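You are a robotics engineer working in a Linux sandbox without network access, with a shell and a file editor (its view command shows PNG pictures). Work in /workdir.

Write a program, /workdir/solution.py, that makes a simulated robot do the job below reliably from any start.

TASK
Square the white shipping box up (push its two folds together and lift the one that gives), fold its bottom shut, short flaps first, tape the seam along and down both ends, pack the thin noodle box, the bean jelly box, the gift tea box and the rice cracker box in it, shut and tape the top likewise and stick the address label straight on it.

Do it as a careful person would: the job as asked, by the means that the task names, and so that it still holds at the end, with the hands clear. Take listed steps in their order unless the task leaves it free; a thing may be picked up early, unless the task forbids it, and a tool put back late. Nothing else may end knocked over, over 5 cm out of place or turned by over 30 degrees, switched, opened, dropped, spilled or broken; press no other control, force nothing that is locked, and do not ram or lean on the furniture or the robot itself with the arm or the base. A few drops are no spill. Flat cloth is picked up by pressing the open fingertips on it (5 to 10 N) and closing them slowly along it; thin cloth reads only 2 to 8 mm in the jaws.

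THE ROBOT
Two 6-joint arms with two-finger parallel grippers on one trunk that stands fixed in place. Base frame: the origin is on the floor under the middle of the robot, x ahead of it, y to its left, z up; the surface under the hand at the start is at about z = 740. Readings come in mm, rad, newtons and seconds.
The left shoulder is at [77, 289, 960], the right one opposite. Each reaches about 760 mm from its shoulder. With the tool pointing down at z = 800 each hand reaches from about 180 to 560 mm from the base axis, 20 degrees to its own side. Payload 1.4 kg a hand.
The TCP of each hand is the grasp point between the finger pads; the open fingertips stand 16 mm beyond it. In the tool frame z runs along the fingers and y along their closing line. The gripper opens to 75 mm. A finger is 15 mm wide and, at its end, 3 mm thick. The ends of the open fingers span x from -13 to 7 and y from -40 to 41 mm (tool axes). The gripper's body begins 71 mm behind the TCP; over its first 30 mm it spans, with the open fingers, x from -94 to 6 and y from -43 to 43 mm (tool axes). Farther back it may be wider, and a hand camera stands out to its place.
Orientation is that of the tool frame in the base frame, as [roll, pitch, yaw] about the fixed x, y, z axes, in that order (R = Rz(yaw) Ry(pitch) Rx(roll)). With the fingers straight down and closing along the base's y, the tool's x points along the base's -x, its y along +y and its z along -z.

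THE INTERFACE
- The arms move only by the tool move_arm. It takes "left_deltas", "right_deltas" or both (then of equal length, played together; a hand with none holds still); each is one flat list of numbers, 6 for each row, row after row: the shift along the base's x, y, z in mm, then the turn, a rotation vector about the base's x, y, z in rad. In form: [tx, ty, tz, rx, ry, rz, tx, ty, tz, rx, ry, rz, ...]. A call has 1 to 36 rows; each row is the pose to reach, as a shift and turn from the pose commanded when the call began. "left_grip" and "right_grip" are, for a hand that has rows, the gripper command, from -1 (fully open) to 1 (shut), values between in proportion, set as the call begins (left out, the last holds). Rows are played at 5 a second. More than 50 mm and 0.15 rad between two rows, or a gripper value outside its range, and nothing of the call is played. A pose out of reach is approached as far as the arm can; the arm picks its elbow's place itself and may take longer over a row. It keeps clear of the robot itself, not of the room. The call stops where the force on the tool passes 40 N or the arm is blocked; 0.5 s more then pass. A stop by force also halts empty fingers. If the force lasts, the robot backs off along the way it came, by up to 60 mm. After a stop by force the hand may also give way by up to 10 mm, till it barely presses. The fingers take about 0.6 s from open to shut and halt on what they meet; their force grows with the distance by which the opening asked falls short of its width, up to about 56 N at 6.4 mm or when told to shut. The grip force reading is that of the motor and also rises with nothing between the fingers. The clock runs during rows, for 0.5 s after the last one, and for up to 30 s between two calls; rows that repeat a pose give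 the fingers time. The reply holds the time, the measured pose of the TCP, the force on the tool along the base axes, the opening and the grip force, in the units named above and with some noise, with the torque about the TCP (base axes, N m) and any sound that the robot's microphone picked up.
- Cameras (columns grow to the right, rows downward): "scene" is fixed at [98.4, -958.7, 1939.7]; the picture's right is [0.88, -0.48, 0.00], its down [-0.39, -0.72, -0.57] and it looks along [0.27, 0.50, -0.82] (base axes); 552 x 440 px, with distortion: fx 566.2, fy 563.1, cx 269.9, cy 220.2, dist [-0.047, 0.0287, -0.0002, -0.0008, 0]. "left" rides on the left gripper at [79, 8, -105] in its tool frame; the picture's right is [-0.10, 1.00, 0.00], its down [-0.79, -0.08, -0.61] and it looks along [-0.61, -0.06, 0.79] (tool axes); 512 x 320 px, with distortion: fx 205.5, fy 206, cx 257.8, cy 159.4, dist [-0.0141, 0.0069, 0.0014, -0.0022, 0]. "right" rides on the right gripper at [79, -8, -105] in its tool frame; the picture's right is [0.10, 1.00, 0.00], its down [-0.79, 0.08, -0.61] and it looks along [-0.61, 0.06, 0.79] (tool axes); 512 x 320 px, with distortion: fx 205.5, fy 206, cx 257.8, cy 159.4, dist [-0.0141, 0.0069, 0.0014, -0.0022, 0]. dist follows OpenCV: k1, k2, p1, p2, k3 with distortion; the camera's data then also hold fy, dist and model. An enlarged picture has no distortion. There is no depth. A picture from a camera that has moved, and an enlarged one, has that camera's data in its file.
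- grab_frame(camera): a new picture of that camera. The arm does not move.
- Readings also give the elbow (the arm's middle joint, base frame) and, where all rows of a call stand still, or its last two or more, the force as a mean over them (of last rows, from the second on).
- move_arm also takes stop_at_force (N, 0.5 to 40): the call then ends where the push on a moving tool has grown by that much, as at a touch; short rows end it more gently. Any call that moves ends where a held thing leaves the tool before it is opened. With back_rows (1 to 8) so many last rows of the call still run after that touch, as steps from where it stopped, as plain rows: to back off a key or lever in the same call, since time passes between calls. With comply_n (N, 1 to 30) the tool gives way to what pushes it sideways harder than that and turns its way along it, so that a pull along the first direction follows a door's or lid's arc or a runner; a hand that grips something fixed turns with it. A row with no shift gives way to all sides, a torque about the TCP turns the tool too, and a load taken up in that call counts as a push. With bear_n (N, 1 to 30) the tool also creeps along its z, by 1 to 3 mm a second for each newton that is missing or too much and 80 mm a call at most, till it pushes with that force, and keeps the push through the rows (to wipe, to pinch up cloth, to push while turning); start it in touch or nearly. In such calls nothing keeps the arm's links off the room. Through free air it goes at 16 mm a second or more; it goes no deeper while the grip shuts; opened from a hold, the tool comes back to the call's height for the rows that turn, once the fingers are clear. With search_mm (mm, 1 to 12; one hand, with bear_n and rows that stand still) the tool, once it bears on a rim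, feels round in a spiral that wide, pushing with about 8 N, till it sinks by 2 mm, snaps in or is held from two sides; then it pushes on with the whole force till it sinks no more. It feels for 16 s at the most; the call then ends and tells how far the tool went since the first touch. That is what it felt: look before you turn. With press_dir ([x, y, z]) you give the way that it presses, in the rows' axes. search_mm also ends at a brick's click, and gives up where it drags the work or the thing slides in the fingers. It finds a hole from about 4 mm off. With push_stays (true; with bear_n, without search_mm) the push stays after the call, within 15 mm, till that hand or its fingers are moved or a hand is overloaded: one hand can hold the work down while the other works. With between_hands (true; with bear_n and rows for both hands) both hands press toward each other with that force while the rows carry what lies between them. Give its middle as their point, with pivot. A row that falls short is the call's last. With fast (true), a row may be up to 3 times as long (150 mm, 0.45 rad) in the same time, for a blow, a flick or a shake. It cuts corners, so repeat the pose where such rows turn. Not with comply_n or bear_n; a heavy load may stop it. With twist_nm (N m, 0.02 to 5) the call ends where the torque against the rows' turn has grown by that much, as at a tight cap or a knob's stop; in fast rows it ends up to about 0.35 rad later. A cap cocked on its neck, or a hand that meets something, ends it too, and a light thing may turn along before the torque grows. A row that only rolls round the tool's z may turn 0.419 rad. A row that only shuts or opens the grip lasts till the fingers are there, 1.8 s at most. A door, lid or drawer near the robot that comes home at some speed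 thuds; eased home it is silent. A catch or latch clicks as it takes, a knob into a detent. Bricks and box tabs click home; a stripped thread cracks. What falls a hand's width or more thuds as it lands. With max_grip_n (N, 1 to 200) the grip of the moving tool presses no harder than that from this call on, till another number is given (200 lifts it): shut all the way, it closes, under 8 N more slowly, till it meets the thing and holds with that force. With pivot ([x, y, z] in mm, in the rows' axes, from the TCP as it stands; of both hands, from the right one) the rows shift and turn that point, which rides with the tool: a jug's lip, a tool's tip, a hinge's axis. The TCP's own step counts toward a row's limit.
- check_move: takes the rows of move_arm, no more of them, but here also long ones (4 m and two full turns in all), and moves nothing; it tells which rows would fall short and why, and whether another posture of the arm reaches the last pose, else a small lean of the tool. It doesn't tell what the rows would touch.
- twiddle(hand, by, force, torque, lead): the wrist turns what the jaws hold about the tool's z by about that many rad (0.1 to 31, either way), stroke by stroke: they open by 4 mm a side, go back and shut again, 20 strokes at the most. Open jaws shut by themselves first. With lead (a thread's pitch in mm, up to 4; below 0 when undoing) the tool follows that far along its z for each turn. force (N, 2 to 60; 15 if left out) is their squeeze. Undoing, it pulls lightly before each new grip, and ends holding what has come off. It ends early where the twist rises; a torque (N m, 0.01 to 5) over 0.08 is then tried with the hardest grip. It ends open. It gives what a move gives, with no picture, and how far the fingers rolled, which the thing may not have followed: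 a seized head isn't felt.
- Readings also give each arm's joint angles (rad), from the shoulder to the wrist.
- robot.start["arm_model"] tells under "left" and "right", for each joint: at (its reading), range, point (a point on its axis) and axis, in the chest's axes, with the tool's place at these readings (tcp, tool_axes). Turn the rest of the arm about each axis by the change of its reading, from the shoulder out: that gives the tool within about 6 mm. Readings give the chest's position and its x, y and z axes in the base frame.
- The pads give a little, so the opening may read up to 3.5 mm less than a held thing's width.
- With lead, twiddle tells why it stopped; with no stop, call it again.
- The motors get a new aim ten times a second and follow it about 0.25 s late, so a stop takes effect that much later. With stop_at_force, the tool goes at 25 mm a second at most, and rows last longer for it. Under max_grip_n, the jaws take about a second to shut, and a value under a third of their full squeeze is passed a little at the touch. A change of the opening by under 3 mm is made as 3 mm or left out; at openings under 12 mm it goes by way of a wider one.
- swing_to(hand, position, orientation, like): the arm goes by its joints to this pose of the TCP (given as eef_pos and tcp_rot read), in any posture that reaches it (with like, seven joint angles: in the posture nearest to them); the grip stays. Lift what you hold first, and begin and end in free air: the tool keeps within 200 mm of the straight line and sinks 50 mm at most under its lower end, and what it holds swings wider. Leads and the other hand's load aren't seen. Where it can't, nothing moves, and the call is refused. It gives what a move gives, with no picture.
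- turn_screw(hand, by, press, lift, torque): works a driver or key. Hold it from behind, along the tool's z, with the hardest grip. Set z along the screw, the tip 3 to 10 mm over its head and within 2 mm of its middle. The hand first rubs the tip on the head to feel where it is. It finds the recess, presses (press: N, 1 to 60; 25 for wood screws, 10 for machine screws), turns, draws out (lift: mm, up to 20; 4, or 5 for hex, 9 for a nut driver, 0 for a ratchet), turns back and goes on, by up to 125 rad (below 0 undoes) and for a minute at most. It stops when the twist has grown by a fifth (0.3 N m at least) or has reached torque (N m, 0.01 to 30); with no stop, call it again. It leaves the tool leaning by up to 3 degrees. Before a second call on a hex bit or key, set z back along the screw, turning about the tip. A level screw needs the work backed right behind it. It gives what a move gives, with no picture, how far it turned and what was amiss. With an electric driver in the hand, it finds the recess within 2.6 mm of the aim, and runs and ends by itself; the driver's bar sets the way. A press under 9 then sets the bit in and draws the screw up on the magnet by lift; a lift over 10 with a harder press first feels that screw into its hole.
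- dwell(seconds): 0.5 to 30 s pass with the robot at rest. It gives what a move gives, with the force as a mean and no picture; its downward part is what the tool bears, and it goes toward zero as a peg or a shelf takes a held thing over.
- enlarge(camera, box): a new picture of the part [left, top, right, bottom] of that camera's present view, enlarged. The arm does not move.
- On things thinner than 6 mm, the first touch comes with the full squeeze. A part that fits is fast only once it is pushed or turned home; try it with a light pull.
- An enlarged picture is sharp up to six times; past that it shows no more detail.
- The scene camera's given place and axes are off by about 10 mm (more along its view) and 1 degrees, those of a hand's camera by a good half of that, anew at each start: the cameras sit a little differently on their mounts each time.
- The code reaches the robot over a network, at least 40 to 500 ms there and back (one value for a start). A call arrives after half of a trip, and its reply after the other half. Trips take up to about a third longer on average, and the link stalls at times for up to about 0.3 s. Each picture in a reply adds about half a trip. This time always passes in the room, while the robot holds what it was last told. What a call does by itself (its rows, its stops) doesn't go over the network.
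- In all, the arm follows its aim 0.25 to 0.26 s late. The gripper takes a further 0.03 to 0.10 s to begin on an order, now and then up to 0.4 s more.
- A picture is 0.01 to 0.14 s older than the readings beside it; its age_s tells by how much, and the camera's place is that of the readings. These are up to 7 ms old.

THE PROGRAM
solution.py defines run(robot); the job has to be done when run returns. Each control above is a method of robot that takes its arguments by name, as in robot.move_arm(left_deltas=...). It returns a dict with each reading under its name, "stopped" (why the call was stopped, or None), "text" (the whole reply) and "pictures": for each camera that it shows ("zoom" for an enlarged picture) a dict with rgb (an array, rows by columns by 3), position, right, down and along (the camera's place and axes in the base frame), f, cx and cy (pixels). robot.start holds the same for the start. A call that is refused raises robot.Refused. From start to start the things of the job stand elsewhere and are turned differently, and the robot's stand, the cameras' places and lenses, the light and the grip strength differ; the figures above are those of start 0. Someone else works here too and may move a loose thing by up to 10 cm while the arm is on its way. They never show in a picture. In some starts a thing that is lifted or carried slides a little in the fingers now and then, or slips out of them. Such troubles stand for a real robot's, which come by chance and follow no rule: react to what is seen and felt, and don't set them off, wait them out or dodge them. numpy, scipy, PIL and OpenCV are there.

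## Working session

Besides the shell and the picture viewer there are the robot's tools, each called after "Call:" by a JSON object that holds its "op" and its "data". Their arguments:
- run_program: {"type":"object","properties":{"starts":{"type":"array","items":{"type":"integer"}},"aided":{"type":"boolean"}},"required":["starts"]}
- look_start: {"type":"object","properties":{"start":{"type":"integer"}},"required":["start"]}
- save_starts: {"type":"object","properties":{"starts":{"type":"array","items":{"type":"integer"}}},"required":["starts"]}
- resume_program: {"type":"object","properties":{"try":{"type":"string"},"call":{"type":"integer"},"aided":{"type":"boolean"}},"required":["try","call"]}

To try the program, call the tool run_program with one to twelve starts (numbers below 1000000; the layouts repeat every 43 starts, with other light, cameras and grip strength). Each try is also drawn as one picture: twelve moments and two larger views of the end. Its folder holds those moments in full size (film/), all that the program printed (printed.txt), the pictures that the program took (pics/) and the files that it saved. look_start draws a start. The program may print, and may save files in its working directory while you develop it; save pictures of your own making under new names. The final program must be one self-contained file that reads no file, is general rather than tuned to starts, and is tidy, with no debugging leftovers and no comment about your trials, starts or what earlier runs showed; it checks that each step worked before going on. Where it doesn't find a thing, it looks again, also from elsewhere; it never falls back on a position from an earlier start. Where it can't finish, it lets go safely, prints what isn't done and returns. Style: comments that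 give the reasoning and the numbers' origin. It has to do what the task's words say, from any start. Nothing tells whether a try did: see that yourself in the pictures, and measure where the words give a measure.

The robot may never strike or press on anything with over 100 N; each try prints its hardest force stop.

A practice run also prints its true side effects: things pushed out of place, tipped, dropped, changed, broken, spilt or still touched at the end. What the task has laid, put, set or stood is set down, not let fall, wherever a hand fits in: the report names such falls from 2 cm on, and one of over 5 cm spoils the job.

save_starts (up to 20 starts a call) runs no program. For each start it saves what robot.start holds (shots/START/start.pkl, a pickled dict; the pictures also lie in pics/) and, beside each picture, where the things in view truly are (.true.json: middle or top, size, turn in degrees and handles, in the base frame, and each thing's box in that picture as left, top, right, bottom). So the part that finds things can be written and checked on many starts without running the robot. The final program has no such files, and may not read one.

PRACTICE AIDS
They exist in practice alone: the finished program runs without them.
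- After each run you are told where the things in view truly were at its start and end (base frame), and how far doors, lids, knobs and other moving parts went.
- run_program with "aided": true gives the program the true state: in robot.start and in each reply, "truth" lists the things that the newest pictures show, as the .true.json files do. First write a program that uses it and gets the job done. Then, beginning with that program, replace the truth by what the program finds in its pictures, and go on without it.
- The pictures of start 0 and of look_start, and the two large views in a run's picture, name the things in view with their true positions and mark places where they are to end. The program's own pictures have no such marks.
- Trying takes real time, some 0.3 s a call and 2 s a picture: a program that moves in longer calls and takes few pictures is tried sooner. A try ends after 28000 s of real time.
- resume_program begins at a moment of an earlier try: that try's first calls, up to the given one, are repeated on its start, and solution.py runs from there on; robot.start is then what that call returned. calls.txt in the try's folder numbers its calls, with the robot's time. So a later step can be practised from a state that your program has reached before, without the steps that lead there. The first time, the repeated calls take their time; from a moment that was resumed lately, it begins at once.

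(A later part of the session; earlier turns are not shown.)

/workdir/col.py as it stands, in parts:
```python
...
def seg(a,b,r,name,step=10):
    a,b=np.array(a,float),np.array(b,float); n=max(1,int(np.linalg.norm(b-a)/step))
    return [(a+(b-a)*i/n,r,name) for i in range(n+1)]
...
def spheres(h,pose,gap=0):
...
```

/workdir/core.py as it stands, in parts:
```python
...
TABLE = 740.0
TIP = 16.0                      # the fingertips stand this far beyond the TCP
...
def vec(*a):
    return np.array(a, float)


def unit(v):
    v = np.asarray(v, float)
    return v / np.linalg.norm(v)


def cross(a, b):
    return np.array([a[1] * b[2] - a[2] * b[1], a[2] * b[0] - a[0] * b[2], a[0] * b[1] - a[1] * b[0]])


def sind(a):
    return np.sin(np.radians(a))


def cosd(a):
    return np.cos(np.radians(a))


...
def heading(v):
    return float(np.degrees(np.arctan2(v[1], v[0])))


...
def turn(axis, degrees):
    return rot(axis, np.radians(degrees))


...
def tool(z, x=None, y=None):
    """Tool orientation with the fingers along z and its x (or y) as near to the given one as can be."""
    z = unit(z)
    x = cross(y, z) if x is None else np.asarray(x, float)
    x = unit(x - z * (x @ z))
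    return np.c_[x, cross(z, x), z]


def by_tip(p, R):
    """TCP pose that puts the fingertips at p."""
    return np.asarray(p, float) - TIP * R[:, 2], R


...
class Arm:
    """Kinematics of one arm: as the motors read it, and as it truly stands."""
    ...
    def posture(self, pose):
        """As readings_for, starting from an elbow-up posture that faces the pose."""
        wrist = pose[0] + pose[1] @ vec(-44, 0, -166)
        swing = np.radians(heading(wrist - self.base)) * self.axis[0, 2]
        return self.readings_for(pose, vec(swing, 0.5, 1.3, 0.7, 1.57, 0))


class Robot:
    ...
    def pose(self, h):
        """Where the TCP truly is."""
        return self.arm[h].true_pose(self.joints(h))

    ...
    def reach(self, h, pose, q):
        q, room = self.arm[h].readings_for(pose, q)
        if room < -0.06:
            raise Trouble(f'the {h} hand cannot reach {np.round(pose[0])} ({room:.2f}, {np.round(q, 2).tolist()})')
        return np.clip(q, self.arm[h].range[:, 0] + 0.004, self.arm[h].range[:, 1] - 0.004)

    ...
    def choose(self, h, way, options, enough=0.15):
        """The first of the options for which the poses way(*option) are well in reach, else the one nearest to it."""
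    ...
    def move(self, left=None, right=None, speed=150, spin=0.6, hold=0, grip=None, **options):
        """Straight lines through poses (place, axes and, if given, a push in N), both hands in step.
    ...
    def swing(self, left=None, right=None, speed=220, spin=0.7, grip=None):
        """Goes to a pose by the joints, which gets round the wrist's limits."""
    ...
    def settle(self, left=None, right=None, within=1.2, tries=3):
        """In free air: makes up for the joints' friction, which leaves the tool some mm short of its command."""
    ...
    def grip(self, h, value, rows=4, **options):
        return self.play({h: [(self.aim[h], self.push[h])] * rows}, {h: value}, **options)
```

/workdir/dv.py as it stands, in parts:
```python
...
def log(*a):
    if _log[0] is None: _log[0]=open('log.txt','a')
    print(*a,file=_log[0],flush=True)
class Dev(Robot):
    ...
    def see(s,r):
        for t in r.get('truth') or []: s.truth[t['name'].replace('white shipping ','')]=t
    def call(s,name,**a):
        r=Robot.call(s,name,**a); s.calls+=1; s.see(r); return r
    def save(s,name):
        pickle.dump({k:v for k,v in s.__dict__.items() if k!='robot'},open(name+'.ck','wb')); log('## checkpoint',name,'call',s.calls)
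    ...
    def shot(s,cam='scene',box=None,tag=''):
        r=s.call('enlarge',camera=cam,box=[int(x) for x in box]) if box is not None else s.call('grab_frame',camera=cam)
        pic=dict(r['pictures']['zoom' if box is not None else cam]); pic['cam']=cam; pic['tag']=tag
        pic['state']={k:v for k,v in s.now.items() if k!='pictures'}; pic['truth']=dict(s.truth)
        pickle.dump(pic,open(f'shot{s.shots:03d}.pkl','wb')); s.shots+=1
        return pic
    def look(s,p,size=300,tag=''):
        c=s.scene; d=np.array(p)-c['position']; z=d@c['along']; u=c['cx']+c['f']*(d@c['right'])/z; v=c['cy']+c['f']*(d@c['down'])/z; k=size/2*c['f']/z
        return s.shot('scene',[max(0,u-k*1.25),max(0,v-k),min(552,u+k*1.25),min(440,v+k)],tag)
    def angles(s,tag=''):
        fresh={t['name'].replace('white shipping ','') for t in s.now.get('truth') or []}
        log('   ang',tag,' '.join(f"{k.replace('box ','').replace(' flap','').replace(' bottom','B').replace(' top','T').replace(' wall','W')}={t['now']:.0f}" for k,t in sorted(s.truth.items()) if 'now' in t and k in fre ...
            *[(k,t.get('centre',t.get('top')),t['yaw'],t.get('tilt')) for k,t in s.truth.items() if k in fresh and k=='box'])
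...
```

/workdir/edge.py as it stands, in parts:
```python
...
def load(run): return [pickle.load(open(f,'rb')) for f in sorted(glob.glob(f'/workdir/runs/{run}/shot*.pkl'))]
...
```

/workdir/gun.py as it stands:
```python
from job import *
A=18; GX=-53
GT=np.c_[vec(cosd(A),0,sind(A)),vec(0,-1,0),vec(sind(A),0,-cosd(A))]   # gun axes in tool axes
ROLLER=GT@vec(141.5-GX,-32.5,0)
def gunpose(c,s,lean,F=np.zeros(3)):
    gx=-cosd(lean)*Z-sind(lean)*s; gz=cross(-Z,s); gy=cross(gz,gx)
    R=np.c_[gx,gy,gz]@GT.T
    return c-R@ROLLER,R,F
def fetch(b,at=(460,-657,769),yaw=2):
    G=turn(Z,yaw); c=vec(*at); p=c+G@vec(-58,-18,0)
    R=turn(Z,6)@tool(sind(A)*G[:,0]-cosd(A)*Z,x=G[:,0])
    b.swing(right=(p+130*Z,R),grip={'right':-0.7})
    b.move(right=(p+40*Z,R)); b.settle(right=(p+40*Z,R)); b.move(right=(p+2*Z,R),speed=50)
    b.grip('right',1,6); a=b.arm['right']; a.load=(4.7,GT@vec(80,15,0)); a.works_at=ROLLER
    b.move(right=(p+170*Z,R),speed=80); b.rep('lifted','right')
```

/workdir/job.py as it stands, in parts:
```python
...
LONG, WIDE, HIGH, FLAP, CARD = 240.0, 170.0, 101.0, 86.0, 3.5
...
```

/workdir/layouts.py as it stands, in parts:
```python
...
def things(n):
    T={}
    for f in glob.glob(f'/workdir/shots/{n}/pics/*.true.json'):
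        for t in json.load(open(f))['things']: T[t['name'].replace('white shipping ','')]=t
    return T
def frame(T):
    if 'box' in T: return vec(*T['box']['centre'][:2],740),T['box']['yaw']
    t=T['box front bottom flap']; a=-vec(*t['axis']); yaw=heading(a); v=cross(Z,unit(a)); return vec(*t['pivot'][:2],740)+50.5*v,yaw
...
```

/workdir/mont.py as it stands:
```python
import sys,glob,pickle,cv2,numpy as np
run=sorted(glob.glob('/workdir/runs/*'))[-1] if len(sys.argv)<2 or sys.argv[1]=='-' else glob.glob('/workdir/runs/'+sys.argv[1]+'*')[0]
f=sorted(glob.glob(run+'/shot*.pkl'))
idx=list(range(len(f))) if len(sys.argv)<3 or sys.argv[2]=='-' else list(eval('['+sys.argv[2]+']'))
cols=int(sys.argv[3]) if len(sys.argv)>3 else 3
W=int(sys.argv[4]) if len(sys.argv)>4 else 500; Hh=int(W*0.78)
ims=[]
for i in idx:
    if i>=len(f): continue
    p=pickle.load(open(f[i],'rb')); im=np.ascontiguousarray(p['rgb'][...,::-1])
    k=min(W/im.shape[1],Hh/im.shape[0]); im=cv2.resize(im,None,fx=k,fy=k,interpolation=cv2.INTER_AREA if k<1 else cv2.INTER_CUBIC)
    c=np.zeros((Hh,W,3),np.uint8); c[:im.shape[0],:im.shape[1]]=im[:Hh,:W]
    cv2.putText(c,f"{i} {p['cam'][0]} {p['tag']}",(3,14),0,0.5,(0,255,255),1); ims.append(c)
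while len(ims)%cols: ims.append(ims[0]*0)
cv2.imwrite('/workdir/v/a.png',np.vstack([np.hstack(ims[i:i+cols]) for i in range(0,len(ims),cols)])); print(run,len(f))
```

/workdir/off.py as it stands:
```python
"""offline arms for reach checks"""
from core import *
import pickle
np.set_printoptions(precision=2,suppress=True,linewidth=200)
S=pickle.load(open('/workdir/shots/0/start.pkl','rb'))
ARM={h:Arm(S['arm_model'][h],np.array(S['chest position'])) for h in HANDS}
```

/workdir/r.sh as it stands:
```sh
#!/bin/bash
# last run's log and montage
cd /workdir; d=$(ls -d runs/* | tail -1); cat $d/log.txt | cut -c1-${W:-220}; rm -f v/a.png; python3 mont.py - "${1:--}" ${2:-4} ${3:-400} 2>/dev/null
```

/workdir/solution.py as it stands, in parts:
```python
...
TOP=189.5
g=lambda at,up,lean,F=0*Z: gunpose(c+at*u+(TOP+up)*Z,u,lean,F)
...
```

Call:
{"op": "resume_program", "data": {"try": "052_start0", "call": 162, "aided": true}}

```text
start 0: the program ran to its end; ended at 330 s after 37 calls; force stops 0; side effects: gift gun is still touched; picture: runs/053_start0/film.png
truly, at the start (base frame, mm): white shipping box middle [407.0, -203.0, 742.0], turned -99.0 degrees; thin noodle box middle [559.0, 148.0, 754.0], turned -15.0 degrees; white shipping box inside top [363.0, -196.0, 828.0], turned -99.0 degrees; bean jelly box middle [393.0, -26.0, 755.0], turned -8.0 degrees; gift tea box middle [407.0, 55.0, 760.0], turned -1.0 degrees; rice cracker box middle [396.0, 154.0, 760.0], turned -90.0 degrees; address label middle [597.0, -10.0, 815.0], turned -67.0 degrees; white shipping box left bottom flap middle [324.0, -154.0, 749.0], turned to 0.0 degrees (shut 90.0, open 0.0); white shipping box front bottom flap middle [315.0, -188.0, 742.0],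 turned to 0.0 degrees (shut 90.0, open 0.0); white shipping box left wall middle [413.0, -168.0, 749.0], turned to 2.0 degrees (shut 90.0, open 0.0); white shipping box back bottom flap middle [287.0, -355.0, 752.0], turned to 0.0 degrees (shut 90.0, open 0.0); white shipping box back wall middle [380.0, -371.0, 752.0], turned to 178.0 degrees (shut 90.0, open 0.0); white shipping box left top flap middle [502.0, -183.0, 749.0], turned to 0.0 degrees (shut 90.0, open 0.0); white shipping box front top flap middle [500.0, -218.0, 742.0], turned to 0.0 degrees (shut 90.0, open 0.0); white shipping box right bottom flap middle [285.0, -391.0, 745.0], turned to -0.0 degrees (shut 90.0, open 0.0); white shipping box right wall middle [374.0, -405.0, 745.0], turned to 2.0 degrees (shut 90.0, open 0.0)
truly, at the end (base frame, mm): white shipping box middle [287.0, -293.0, 876.0], turned -94.0 degrees; thin noodle box middle [559.0, 148.0, 754.0], turned -15.0 degrees; white shipping box inside top [374.0, -299.0, 921.0], turned -94.0 degrees; bean jelly box middle [393.0, -26.0, 755.0], turned -8.0 degrees; gift tea box middle [407.0, 55.0, 760.0], turned -1.0 degrees; rice cracker box middle [396.0, 154.0, 760.0], turned -90.0 degrees; address label middle [597.0, -10.0, 815.0], turned -67.0 degrees; blue tape gun middle [350.0, -653.0, 1104.0], turned 88.0 degrees; white shipping box left wall middle [382.0, -177.0, 876.0], turned to 90.2 degrees (shut 90.0, open 0.0); white shipping box left bottom flap middle [379.0, -220.0, 923.0], turned to 90.0 degrees (shut 90.0, open 0.0); white shipping box left top flap middle [382.0, -178.0, 787.0], turned to 1.2 degrees (shut 90.0, open 0.0); label feeder middle [621.0, 1.0, 777.0], turned -67.0 degrees; white shipping box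 back bottom flap middle [418.0, -302.0, 927.0], turned to 90.3 degrees (shut 90.0, open 0.0); white shipping box front bottom flap middle [330.0, -296.0, 927.0], turned to 90.2 degrees (shut 90.0, open 0.0); white shipping box back wall middle [461.0, -304.0, 876.0], turned to 89.8 degrees (shut 90.0, open 0.0); white shipping box right bottom flap middle [368.0, -377.0, 923.0], turned to 90.0 degrees (shut 90.0, open 0.0)
truly, parts that move: white shipping box left bottom flap turns from 90 (shut) to 0 (open) degrees: 0 at the start, 0 to 90 on the way, 90 at the end; white shipping box front bottom flap turns from 90 (shut) to 0 (open) degrees: 0 at the start, 0 to 90.3 on the way, 90.2 at the end; white shipping box left wall turns from 90 (shut) to 0 (open) degrees: 2 at the start, 2 to 90.2 on the way, 90.2 at the end; white shipping box back bottom flap turns from 90 (shut) to 0 (open) degrees: 0 at the start, 0 to 90.3 on the way, 90.3 at the end; white shipping box back wall turns from 90 (shut) to 0 (open) degrees: 178 at the start, 89.8 to 178 on the way, 89.8 at the end; white shipping box left top flap turns from 90 (shut) to 0 (open) degrees: 0 at the start, 0 to 1.2 on the way, 1.2 at the end; white shipping box front top flap turns from 90 (shut) to 0 (open) degrees: 0 at the start, 0 to 2.1 on the way, 0.8 at the end; white shipping box right bottom flap turns from 90 (shut) to 0 (open) degrees: -0 at the start, -0 to 90 on the way, 90 at the end
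```

```bash
cd /workdir && W=200 ./r.sh 3,5,7,9,11,13,15,17,19,21,22,23 4 420
```

```text
round roller [-140.2    0.   -10. ] F [-0.3  2.3 -2.6] box [288.0, -273.0, 876.0] -94.0 []
down roller [-130.4    0.6  -42.5] F [-0.5 -2.  -3.3] box [288.0, -281.0, 876.0] -94.0 []
away roller [-166.9    1.3  -39. ] F [-2.8 -2.4 -2.8] box [288.0, -281.0, 876.0] -94.0 []
up roller [-101.     1.1   42. ] F [-0.4  1.9 -1.9] box [288.0, -281.0, 876.0] -94.0 []
backward roller [-90.7  -2.1  38.7] F [-0.1 -3.1 -7.3] box [288.0, -281.0, 876.0] -94.0 []
again roller [-103.9    1.6   12. ] F [1.2 1.4 4.3] box [288.0, -281.0, 876.0] -94.0 ['heard: snap, rip']
lean 30 roller [-109.9   -7.1    3.8] F [3.2 1.7 2.1] box [287.0, -293.0, 876.0] -94.0 ['heard: snap']
lean 42 roller [-104.9   -0.3   11.2] F [ 1.2 -3.7  4.9] box [287.0, -293.0, 876.0] -94.0 []
lean 50 roller [-101.9    4.9   25.9] F [ 0.7 -0.4  6.6] box [292.0, -294.0, 876.0] -94.0 []
lifted roller [-109.8    0.8   74.3] F [-1.5  0.4 -9.2] box [287.0, -293.0, 876.0] -94.0 []
gone roller [302.3  -0.9  48.6] F [ 0.7  4.9 -9.4] box [287.0, -293.0, 876.0] -94.0 []
/workdir/runs/053_start0 23
```

View /workdir/v/a.png

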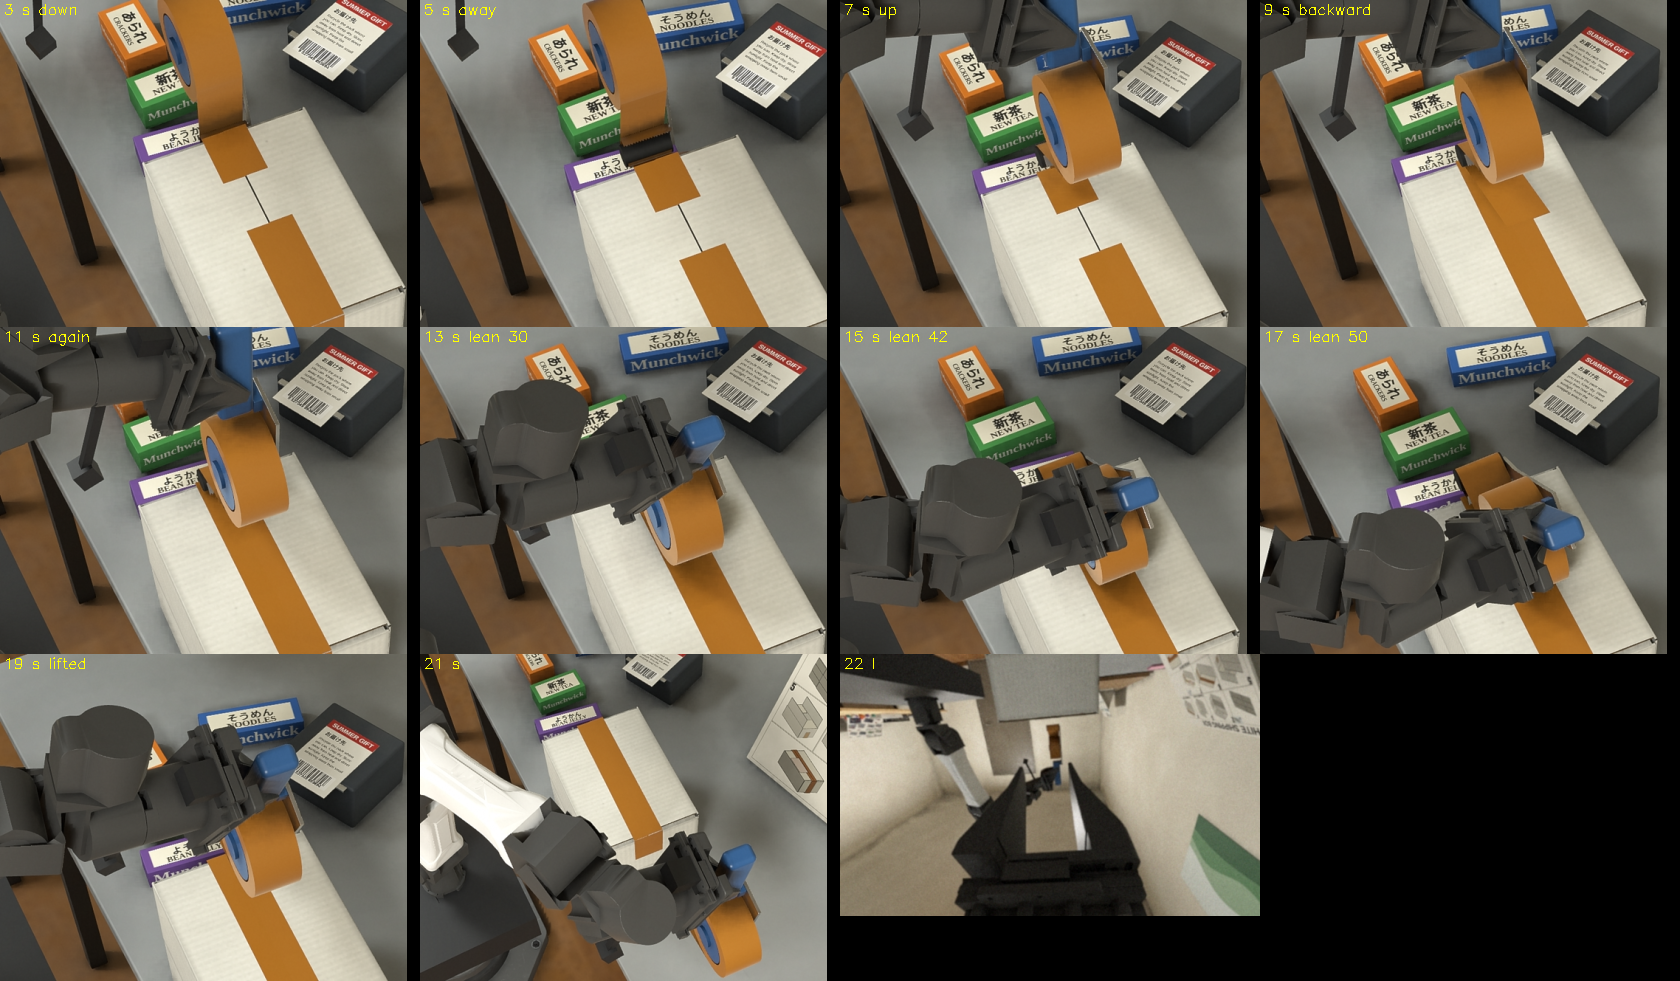

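```bash
cd /workdir
python3 - <<'E'
s=open('/workdir/dv.py').read()
s=s.replace("s.calls+=1; s.see(r); return r","s.calls+=1; s.see(r); [log('   ~',l,'call',s.calls) for l in r['text'].split('\\n') if l.startswith('heard')]; return r")
open('/workdir/dv.py','w').write(s)
E
cat > st.py <<'E'
from col import *
from gun import gunpose,GT,ROLLER,GX
import itertools,sys
def gunS(pose):
    p,R=pose[:2]; G=R@GT; o=p-G@vec(GX,-18,0); S=[]
    S+=seg((-145,-18,0),(-27,-18,0),16,'handle')+seg((141.5,-50.5,-20),(141.5,-50.5,20),13,'roller')
    for z in (-14,14):
        for k in range(12): S.append((vec(38+40*np.cos(k*np.pi/6),9+40*np.sin(k*np.pi/6),z),14,'tape'))
    S+=seg((-20,-18,-28),(130,-45,-28),10,'side')+seg((-20,-30,-28),(60,-45,-28),10,'side')
    return np.array([o+G@c for c,_,_ in S]),np.array([r for _,r,_ in S])
def body(h,pose,gun=False):
    P,r,n,room,q=spheres(h,pose)
    if gun: Q,t=gunS(pose); P=np.vstack([P,Q]); r=np.r_[r,t]; n=n+['gun']*len(t)
    arm=np.array([k not in ('upper',) for k in n]); d=np.linalg.norm(np.maximum(np.c_[P[:,0]-130,P[:,2]-900],0),axis=1)-r
    return P,r,n,room,d[arm].min()
def gap(a,b): return (np.linalg.norm(a[0][:,None]-b[0][None],axis=2)-a[1][:,None]-b[1][None]).min()
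def station(c,psi,last,TOP):
    u=turn(Z,psi)[:,0]; v=cross(Z,u); g=lambda at,up,lean: gunpose(c+at*u+(TOP+up)*Z,u,lean)
    first=min(ARM['right'].posture(p[:2])[1] for p in (g(150,-50,20),g(132,22,20),g(0,12,-5)))
    R=[body('right',p,True) for p in (g(-120,12,-25),g(-137,5,last),g(-135,-50,last))]
    best=(-99,)
    for at,al,lam in itertools.product((-80,-30),(0,-25,-50),(35,55)):
        d=cosd(al)*u+sind(al)*v; L=body('left',by_tip(c+at*u+60*v+TOP*Z,tool(sind(lam)*d-cosd(lam)*Z,-Z)))
        if L[3]>0.1: best=max(best,(round(min(gap(L,x) for x in R)),at,al,lam))
    return round(first,2),round(min(x[3] for x in R),2),round(min(x[4] for x in R)),best
if __name__=='__main__':
    last=float(sys.argv[1])
    for psi in (-90,-75,-60,-45):
        for x,y in ((400,-200),(450,-200),(400,-300),(450,-300)):
            print(psi,x,y,*[station(vec(x,y,740),psi,last,T) for T in (189.5,103)])
E
(python3 st.py -45 > /tmp/a.txt &  python3 st.py -65 > /tmp/b.txt; wait); sed 's/np.float64//g' /tmp/a.txt; echo; sed 's/np.float64//g' /tmp/b.txt
```

```text
-90 400 -200 ((0.73), (0.27), 153, (-48, -30, 0, 55)) ((0.54), (0.27), 115, (-48, -80, 0, 35))
-90 450 -200 ((0.83), (0.34), 194, (-48, -80, 0, 55)) ((0.67), (0.34), 164, (-55, -80, 0, 55))
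-90 400 -300 ((0.54), (0.35), 153, (-41, -80, 0, 55)) ((0.54), (0.35), 115, (-37, -80, 0, 55))
-90 450 -300 ((0.63), (0.44), 194, (-99,)) ((0.63), (0.44), 161, (-99,))
-75 400 -200 ((0.58), (0.37), 118, (-36, -80, -25, 55)) ((0.58), (0.37), 64, (-29, -80, -25, 55))
-75 450 -200 ((0.65), (0.47), 152, (-39, -30, 0, 55)) ((0.65), (0.47), 113, (-39, -80, 0, 55))
-75 400 -300 ((0.42), (0.46), 118, (-15, -80, -25, 55)) ((0.42), (0.46), 64, (-15, -80, -25, 55))
-75 450 -300 ((0.48), (0.59), 151, (-41, -80, 0, 55)) ((0.48), (0.59), 113, (-41, -80, 0, 55))
-60 400 -200 ((0.45), (0.49), 99, (19, -30, -50, 55)) ((0.45), (0.49), 28, (19, -80, -50, 55))
-60 450 -200 ((0.49), (0.63), 124, (18, -80, -50, 55)) ((0.49), (0.63), 75, (15, -80, -50, 55))
-60 400 -300 ((0.32), (0.52), 99, (3, -30, -25, 55)) ((0.32), (0.26), 28, (19, -80, -50, 55))
-60 450 -300 (-0.03, (0.54), 124, (2, -80, -25, 55)) ((0.36), (0.3), 75, (2, -80, -25, 55))
-45 400 -200 ((0.34), (0.54), 94, (20, -30, -50, 55)) ((0.34), (0.3), 11, (20, -30, -50, 55))
-45 450 -200 ((-0.21), (0.55), 111, (20, -30, -50, 55)) ((0.37), (0.31), 53, (20, -30, -50, 55))
-45 400 -300 (-0.25, (0.36), 94, (20, -30, -50, 55)) (-0.06, (0.03), 11, (20, -30, -50, 55))
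-45 450 -300 (-0.31, (0.35), 111, (19, -80, -50, 55)) (-0.19, (0.03), 53, (19, -80, -50, 55))

-90 400 -200 ((0.73), (0.12), 132, (-53, -30, 0, 55)) ((0.54), (0.12), 99, (-15, -80, 0, 55))
-90 450 -200 ((0.83), (0.19), 177, (-46, -80, 0, 55)) ((0.67), (0.19), 123, (-23, -80, 0, 55))
-90 400 -300 ((0.54), (0.19), 132, (-50, -80, 0, 55)) ((0.54), (0.19), 84, (-39, -80, 0, 55))
-90 450 -300 ((0.63), (0.27), 169, (-99,)) ((0.63), (0.27), 110, (-99,))
-75 400 -200 ((0.58), (0.2), 83, (-15, -80, 0, 55)) ((0.58), (0.2), 23, (-12, -80, -25, 55))
-75 450 -200 ((0.65), (0.3), 122, (-31, -80, 0, 55)) ((0.65), (0.3), 49, (-15, -80, 0, 55))
-75 400 -300 ((0.42), (0.26), 83, (-29, -80, 0, 55)) ((0.42), (0.26), 23, (2, -80, -25, 55))
-75 450 -300 ((0.48), (0.38), 121, (-40, -80, 0, 55)) ((0.48), (0.38), 42, (-15, -80, 0, 55))
-60 400 -200 ((0.45), (0.29), 59, (16, -80, -50, 55)) ((0.45), (0.29), 2, (19, -80, -50, 55))
-60 450 -200 ((0.49), (0.42), 84, (2, -80, -25, 55)) ((0.49), (0.42), 15, (19, -80, -50, 55))
-60 400 -300 ((0.32), (0.31), 59, (3, -30, -25, 55)) ((0.32), (0.31), 2, (19, -80, -50, 55))
-60 450 -300 (-0.03, (0.47), 84, (2, -80, -25, 55)) ((0.36), (0.29), 15, (2, -80, -25, 55))
-45 400 -200 ((0.34), (0.36), 56, (20, -30, -50, 55)) ((0.34), (0.36), -17, (20, -30, -50, 55))
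-45 450 -200 ((-0.21), (0.46), 65, (20, -30, -50, 55)) ((0.37), (0.26), 4, (20, -30, -50, 55))
-45 400 -300 (-0.25, (0.18), 56, (20, -30, -50, 55)) (-0.06, (-0.0), -17, (20, -30, -50, 55))
-45 450 -300 (-0.31, (0.13), 65, (19, -80, -50, 55)) (-0.19, (-0.05), 4, (19, -80, -50, 55))
```

```bash
cd /workdir && cat layouts.py top.py; python3 - <<'E'
from layouts import *
for n in range(20):
    T=things(n); O,u=frame(T)[:2]
    s=f"{n:2d} O={O[0]:.0f},{O[1]:.0f} {np.degrees(np.arctan2(u[1],u[0])):.0f}"
    for k in T:
        for w in ('noodle','jelly','tea','cracker','label','gun','feeder'):
            if w in k and 'goal' not in k: t=T[k]; s+=f" {w[:4]}={t['centre'][0]:.0f},{t['centre'][1]:.0f},{t['yaw']:.0f}"
    print(s)
E
```

```text
import json,glob,numpy as np
from core import *
def things(n):
    T={}
    for f in glob.glob(f'/workdir/shots/{n}/pics/*.true.json'):
        for t in json.load(open(f))['things']: T[t['name'].replace('white shipping ','')]=t
    return T
def frame(T):
    if 'box' in T: return vec(*T['box']['centre'][:2],740),T['box']['yaw']
    t=T['box front bottom flap']; a=-vec(*t['axis']); yaw=heading(a); v=cross(Z,unit(a)); return vec(*t['pivot'][:2],740)+50.5*v,yaw
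def corners(c,size,yaw):
    R=turn(Z,yaw); return np.array([vec(*c[:2],740)+R@vec(a*size[0]/2,b*size[1]/2,0) for a,b in [(s,t) for s in (-1,1) for t in np.linspace(-1,1,9)]+[(t,s) for s in (-1,1) for t in np.linspace(-1,1,9)]])
if __name__=='__main__':
  for n in range(20):
    T=things(n)
    try: O,yaw=frame(T)
    except KeyError: print(n,'none',list(T)[:3]); continue
    R=turn(Z,yaw); s=f'{n:2d} O={O[:2].round()} yaw={yaw:.0f} A_r={np.linalg.norm((O-120*R[:,0])[:2]-[60,300]):.0f} '
    if 'address label' in T:
        l=T['address label']; T['feeder']=dict(centre=vec(*l['centre'])+turn(Z,l['yaw'])@vec(0,26,0),size=(120,118,75),yaw=l['yaw'])
    for k in ('feeder','thin noodle box','bean jelly box','gift tea box','rice cracker box'):
        if k not in T: s+=f' {k[:6]}=?'; continue
        P=(corners(T[k]['centre'],T[k]['size'],T[k]['yaw'])-O)@R; m=abs(P[:,1])<145
        if m.any() and -120-P[m,0].max()<150: i=np.argmax(np.where(m,P[:,0],-1e9)); s+=f" {k[:6]}: gap {-120-P[i,0]:.0f} v={P[i,1]:.0f};"
    print(s)
import pickle,cv2,numpy as np,sys
def topview(pic,z=740,x=(100,900),y=(-900,500),s=3.3):
    xs=np.arange(x[1],x[0],-s); ys=np.arange(y[1],y[0],-s)
    Yy,Xx=np.meshgrid(ys,xs); P=np.dstack([Xx,Yy,Xx*0+z])-np.array(pic['position'])
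    d=P@np.array(pic['along']); a=P@np.array(pic['right'])/d; b=P@np.array(pic['down'])/d
    k=pic.get('dist')
    if k is not None: r=a*a+b*b; f=1+k[0]*r+k[1]*r*r; a,b=a*f,b*f
    return cv2.remap(np.ascontiguousarray(pic['rgb'][...,::-1]),(pic['cx']+pic['f']*a).astype('f'),(pic['cy']+pic.get('fy',pic['f'])*b).astype('f'),cv2.INTER_LINEAR)
if __name__=='__main__':
    ims=[]
    for n in range(20):
        S=pickle.load(open(f'shots/{n}/start.pkl','rb')); im=topview(S['pictures']['scene'],s=3.5)
        for (x,y) in ((380,-200),(380,0),(380,-400)): cv2.drawMarker(im,(int((500-y)/3.5),int((900-x)/3.5)),(0,0,255),0,8)
        cv2.putText(im,str(n),(3,16),0,0.6,(0,255,255),2); ims.append(im)
    cv2.imwrite('v/a.png',np.vstack([np.hstack(ims[i:i+4]) for i in range(0,20,4)]))Traceback (most recent call last):
  File "<stdin>", line 4, in <module>
TypeError: 'float' object is not subscriptable
```

```bash
cd /workdir && python3 - <<'E'
from layouts import *
for n in range(20):
    T=things(n); O,yaw=frame(T)
    s=f"{n:2d} O={O[0]:.0f},{O[1]:.0f},{yaw:.0f}"
    for w in ('noodle','jelly','tea','cracker','label','gun'):
        for k in T:
            if w in k and 'goal' not in k and 'feeder' not in k: t=T[k]; s+=f" {w[:4]}={t['centre'][0]:.0f},{t['centre'][1]:.0f},{t['yaw']:.0f}"
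    print(s)
E
python3 top.py
```

```text
 0 O=407,-203,-99 nood=559,148,-15 jell=393,-26,-8 tea=407,55,-1 crac=396,154,-90 labe=597,-10,-67
 1 O=440,-65,-90 nood=561,299,87 jell=492,275,95 tea=454,138,-148 crac=305,336,-66 labe=575,150,-90
 2 O=353,-236,-79 nood=529,124,3 jell=408,23,-171 tea=516,228,176 crac=364,233,-177 labe=554,1,-76
 3 O=363,-130,-87 nood=514,259,-147 jell=308,61,8 tea=341,178,3 crac=289,296,-120 labe=529,90,-110
 4 O=461,-236,-78 nood=654,105,172 jell=566,243,-169 tea=514,-11,-47 crac=389,-20,130 labe=675,-54,-74
 5 O=431,-212,-92 nood=676,191,-104 jell=446,11,-48 tea=560,198,-123 crac=419,204,93 labe=641,10,-116
 6 O=429,-125,-85 nood=547,296,-35 jell=497,115,-96 tea=378,176,-133 crac=403,304,-33 labe=593,104,-96
 7 O=457,-307,-68 nood=522,159,-94 jell=450,-38,62 tea=414,150,-7 crac=359,34,-89 labe=617,-22,-90
 8 O=447,-252,-108 nood=452,276,167 jell=426,-40,-8 tea=378,38,-7 crac=370,136,-20 labe=562,60,-107
 9 O=408,-275,-59 nood=551,170,-151 jell=376,-35,-1 tea=414,69,-98 crac=425,187,93 labe=575,29,-121
10 O=349,-160,-60 nood=376,233,94 jell=349,37,-176 tea=253,143,-60 crac=259,290,-1 labe=513,51,-97
11 O=307,-112,-90 nood=395,262,-92 jell=299,49,-3 tea=325,127,-168 crac=238,310,134 labe=513,44,-78
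12 O=405,-116,-90 nood=509,268,-21 jell=321,53,8 tea=362,197,124 crac=297,309,-16 labe=497,94,-77
13 O=394,-205,-109 nood=533,170,-4 jell=396,6,-1 tea=306,94,-30 crac=291,202,-14 labe=527,42,-77
14 O=472,-244,-72 nood=431,194,-46 jell=429,-35,17 tea=476,62,159 crac=596,232,-65 labe=678,-18,-63
15 O=366,-122,-72 nood=613,292,-110 jell=473,97,0 tea=441,201,-29 crac=332,335,-109 labe=632,54,-66
16 O=476,-47,-89 nood=470,366,-1 jell=503,143,-2 tea=548,232,93 crac=623,327,-177 labe=651,160,-109
17 O=440,-165,-90 nood=478,221,88 jell=385,20,2 tea=370,98,-2 crac=363,246,-54 labe=575,50,-90
18 O=419,-82,-101 nood=472,221,-5 jell=417,124,-26 tea=291,204,-107 crac=422,320,-172 labe=561,116,-90
19 O=493,-170,-84 nood=644,245,74 jell=520,67,77 tea=355,114,8 crac=431,331,100 labe=607,39,-87
```

View /workdir/v/a.png

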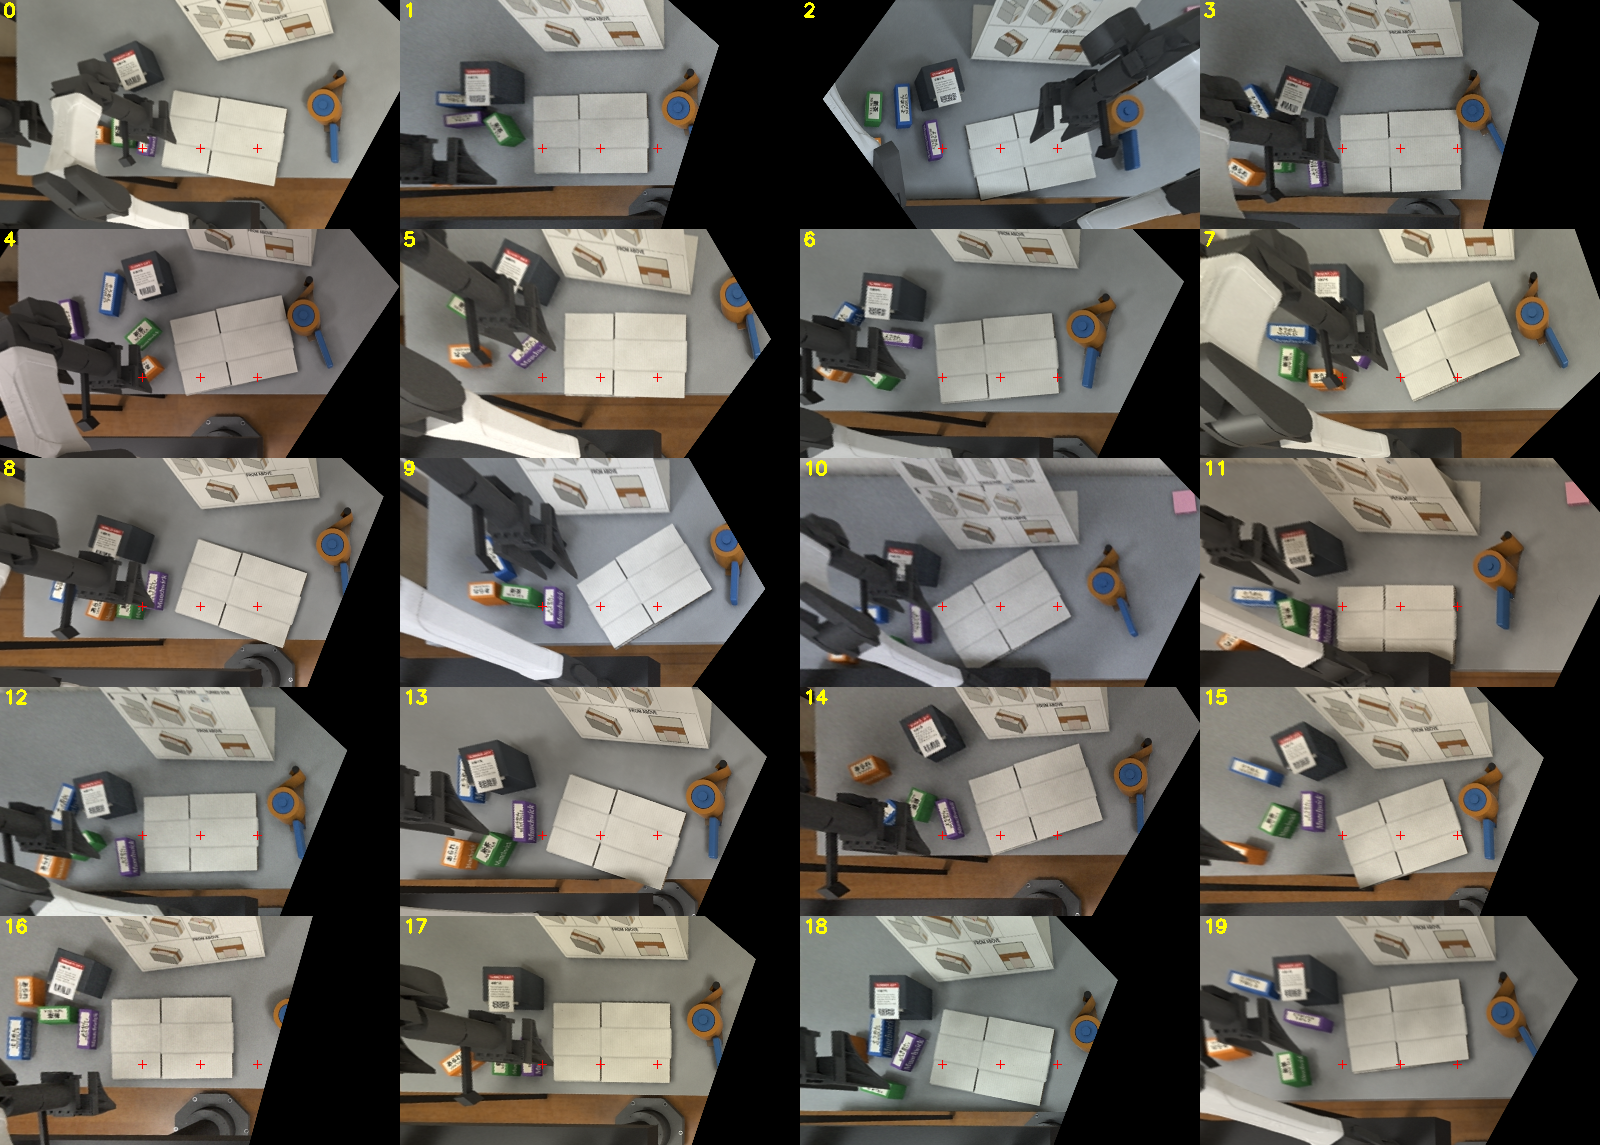

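```bash
cd /workdir
cat > job2.py <<'E'
from gun import *

class Box:
    """Where the squared carton stands: the middle of its footprint, its long axis (to the right) and the height of its shut flaps."""
    def __init__(self, c, u, top):
        self.c, self.top = vec(c[0], c[1], TABLE), top
        self.u = unit(vec(u[0], u[1], 0)) * (1 if u[1] < 0 else -1)
        self.v = cross(Z, self.u)
    def at(self, along, across=0.0, up=0.0):
        return self.c + along * self.u + across * self.v + (self.top + up) * Z

# The outline of the shut fingers: points on their four edges, from the tip up (tool axes).
FINGERS = np.array([(x, s * (3 + 0.33 * d), TIP - d) for d in range(0, 50, 2) for s in (-1, 1)
                    for x in (6, -np.interp(d, [0, 24, 38, 52], [7, 22, 33, 50]))])

def against(p, n, R, edge):
    """The pose in which the fingers, their tip beside p, touch a wall that faces n and ends at the height `edge`."""
    points = (FINGERS - TIP * Z) @ R.T
    return by_tip(p - (points[points[:, 2] <= edge - p[2]] @ n).min() * n, R)

class Job2(Job):
    def outward(self, h, p, lean, swing=0.0, x=None):
        """Fingers leaning away from the arm's foot, which lengthens its reach."""
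        ahead = turn(Z, swing) @ unit((p - self.arm[h].base) * [1, 1, 0])
        return tool(sind(lean) * ahead - cosd(lean) * Z, -ahead - Z if x is None else x)

    def find_box(self, top):
        self.shot(); T = {t['name'].replace('white shipping ', ''): t for t in self.now['truth']}; self.angles()
        P = lambda k: vec(*T[k]['centre'])
        if 'box left wall' in T and 'box right wall' in T: c, u = (P('box left wall') + P('box right wall')) / 2, P('box right wall') - P('box left wall')
        elif 'box' in T and 'box back wall' in T: c, u = (P('box') + P('box back wall')) / 2, turn(Z, T['box']['yaw'])[:, 0]
        else: c, u = vec(*T['box inside']['top']), turn(Z, T['box inside']['yaw'])[:, 0]
        log('   box', c, round(heading(u), 1))
        return Box(c, u, top)

    def rest(self, left=False, right=False):
        self.swing(left=(vec(330, 250, 1000), tool(-Z + 0.4 * X, -X)) if left else None,
                   right=(vec(330, -560, 1000), tool(-Z + 0.4 * unit(X - Y), Y - X)) if right else None)

    def spin(self, box, to, yaw):
        """Turns the shut box clockwise by about a quarter: the hands push opposite walls, each near the corner that leads."""
        n = max((box.u, box.v, -box.u, -box.v), key=lambda d: d @ turn(Z, 170)[:, 0])
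        half, lever = (LONG / 2 + 2, 55) if abs(n @ box.u) > 0.9 else (WIDE / 2 + 4, 85)
        by = -((heading(n) - yaw) % 180)
        log('spin by', by)
        def at(h, lean, s, off=0.0, up=0.0):
            out = turn(Z, s * by) @ n * (1 if h == 'left' else -1)
            p = box.at(0, 0, -22) + s * (to - box.c) + half * out + lever * cross(out, Z)
            R = self.outward(h, p, lean, x=None if h == 'left' else -out)
            p, R = against(p, out, R, TABLE + box.top)
            return p + off * out + up * Z, R
        steps = np.linspace(0, 1, 7)
        way = lambda h, lean: [at(h, lean, 0, 18, 50), at(h, lean, 0, 18)] + [at(h, lean, s) for s in steps] + [at(h, lean, 1, 18), at(h, lean, 1, 18, 50)]
        ways = {h: way(h, *self.choose(h, lambda a: way(h, a), [(a,) for a in leans])) for h, leans in (('left', (40, 50, 60, 70)), ('right', (0, 10, 20, 30, 40)))}
        self.swing(**{h: w[0] for h, w in ways.items()}, grip={'left': 1, 'right': 1})
        self.move(**{h: w[1:] for h, w in ways.items()}, speed=70)

    def press(self, box, push, up=0.0, across=0.0, along=-55.0):
        R = tool(sind(55) * box.u - cosd(55) * Z, -Z)
        return (*by_tip(box.at(along, across, 4.5 + up), R), -push * Z)

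    def stroke(self, box, end):
        u = box.u
        gun = lambda along, up, lean, push=0 * Z: gunpose(box.at(along, 0, up), u, lean, push)
        self.swing(right=gun(190, -30, 25)[:2]); self.move(right=gun(150, -52, 25), speed=60); self.settle(right=gun(150, -52, 25)[:2])
        self.move(right=gun(134, -52, 25), speed=30)
        self.move(right=[gun(134, -52, 25, -6.5 * u), gun(134, -5, 25, -6.5 * u), gun(134, 8, 25, -4 * u), gun(132, 22, 25, -1 * u)], speed=25)
        self.move(right=[gun(118, 22, 15), gun(108, 17, 10), gun(105, 14, 5, -5 * Z), gun(20, 12, 0, -7 * Z)], speed=35)
        self.move(left=[self.press(box, 0), self.press(box, 0, 50), self.press(box, 0, 60, along=-220)]); self.rest(left=True)
        self.move(right=gun(end, 12, 0, -7 * Z), speed=40)
        for lean in (15, 25, 32, 38):
            self.move(right=gun(end, 12, lean, -6 * Z)); log('lean', lean)
        self.move(right=[gun(end, 12, 35), gun(end, 60, 20), gun(220, 60, 15)], speed=120)

    def lay_gun(self, at=(460, -657, 769), yaw=8):
        G = turn(Z, yaw); p = vec(*at) + G @ vec(-58, -18, 0)
        R = tool(sind(A) * G[:, 0] - cosd(A) * Z, x=G[:, 0])
        self.swing(right=(p + 150 * Z, R)); self.move(right=(p + 25 * Z, R)); self.move(right=(p + 3 * Z, R), speed=40)
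        a = self.arm['right']; a.load = (0.0, 0 * Z); a.works_at = TIP * Z
        self.move(right=(p + 2 * Z, R)); self.grip('right', -0.7); self.move(right=(p + 130 * Z, R))
    def fetch_gun(self):
        self.shot(); t = self.truth['blue tape gun']; log('gun', t['centre'], t['yaw'])
        G = turn(Z, t['yaw']); p = vec(*t['centre'][:2], 769) + G @ vec(-58, -18, 0)
        R = tool(sind(A) * G[:, 0] - cosd(A) * Z, x=G[:, 0])
        self.swing(right=(p + 130 * Z, R), grip={'right': -0.7})
        self.move(right=(p + 40 * Z, R)); self.settle(right=(p + 40 * Z, R)); self.move(right=(p + 2 * Z, R), speed=50)
        self.grip('right', 1, 6); a = self.arm['right']; a.load = (4.7, GT @ vec(80, 15, 0)); a.works_at = ROLLER
        self.move(right=(p + 150 * Z, R), speed=80)
E
cat > solution.py <<'E'
import sys; sys.path.insert(0,'/workdir')
from job2 import *
def run(robot):
    b=Job2(robot,'/workdir/runs/049_start0/gun.ck'); box=Box((374,-279),turn(Z,-94)[:,0],189.5); home=vec(390,-250,740)
    b.move(left=b.press(box,10,along=-70),grip={'left':0.0}); b.move(left=b.press(box,20,along=-65))
    b.stroke(box,-95); b.lay_gun(yaw=12); b.rest(right=True); b.look(box.at(0),450); b.save('strip1')
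    for yaw in (90,90):
        b.spin(b.find_box(189.5),home,yaw); b.look(box.at(0),500)
    b.rest(True,True); box=b.find_box(189.5); b.save('turned')
    b.fetch_gun(); b.swing(left=b.press(box,0,60)[:2],grip={'left':0}); b.move(left=[b.press(box,0),b.press(box,20)],speed=80)
    b.stroke(box,0); b.lay_gun(yaw=12); b.rest(True,True); b.look(box.at(0),450); b.find_box(189.5); b.save('taped')
E
cat > dry.py <<'E'
"""runs solution.py with perfectly following arms (reach check only); boxes come from solution.DRY (a list) if given"""
import sys,os,numpy as np,traceback
os.chdir('/tmp'); sys.path.insert(0,'/workdir')
import core,dv,pickle
seen=set()
def play(s,tracks,grip=None,**o):
    for h,t in tracks.items():
        s.aim[h],s.push[h]=t[-1]; q=np.zeros(7); q[core.Arm.JOINTS]=t[-1][0]; s.now[h+'_joint angles']=q
        r=s.arm[h].range; Q=np.array([x[0] for x in t]); room=np.minimum(Q-r[:,0],r[:,1]-Q).min(0)
        m=('tight',h,'joint',int(room.argmin()+1),round(float(room.min()),2),str([(f.name,f.lineno) for f in traceback.extract_stack() if 'job' in f.filename or 'solution' in f.filename]))
        if room.min()<0.08 and m not in seen: seen.add(m); print(*m)
def call(s,name,**a): return s.now
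dv.Dev.play=play; dv.Dev.call=call; dv.Dev.shot=lambda *a,**k:None; dv.Dev.save=lambda *a:None; dv._log[0]=open('/dev/null','w')
class R: start=pickle.load(open(f'/workdir/shots/{sys.argv[1] if len(sys.argv)>1 else 0}/start.pkl','rb'))
import solution
if hasattr(solution,'DRY'): solution.DRY()
try: solution.run(R()); print('dry ok')
except Exception as e: print(''.join(traceback.format_exc().split('\n',1)[1:])[-900:])
E
cat >> solution.py <<'E'
def DRY():
    L=[Box((374,-279),turn(Z,a)[:,0],189.5) for a in (-94,-5,-90,-90)]; Job2.find_box=lambda s,t:L.pop(0)
E
python3 dry.py
```

```text
  File "/workdir/dry.py", line 17, in <module>
    try: solution.run(R()); print('dry ok')
         ~~~~~~~~~~~~^^^^^
  File "/workdir/solution.py", line 10, in run
    b.fetch_gun(); b.swing(left=b.press(box,0,60)[:2],grip={'left':0}); b.move(left=[b.press(box,0),b.press(box,20)],speed=80)
    ~~~~~~~~~~~^^
  File "/workdir/job2.py", line 85, in fetch_gun
    self.swing(right=(p + 130 * Z, R), grip={'right': -0.7})
    ~~~~~~~~~~^^^^^^^^^^^^^^^^^^^^^^^^^^^^^^^^^^^^^^^^^^^^^^
  File "/workdir/core.py", line 308, in swing
    raise Trouble(f'the {h} hand cannot reach {np.round(pose[0])} ({room:.2f}, {np.round(end, 2).tolist()})')
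core.Trouble: the right hand cannot reach [ 380. -639.  899.] (-0.25, [-0.94, 1.2, 0.39, 1.67, 1.42, 0.66])
```

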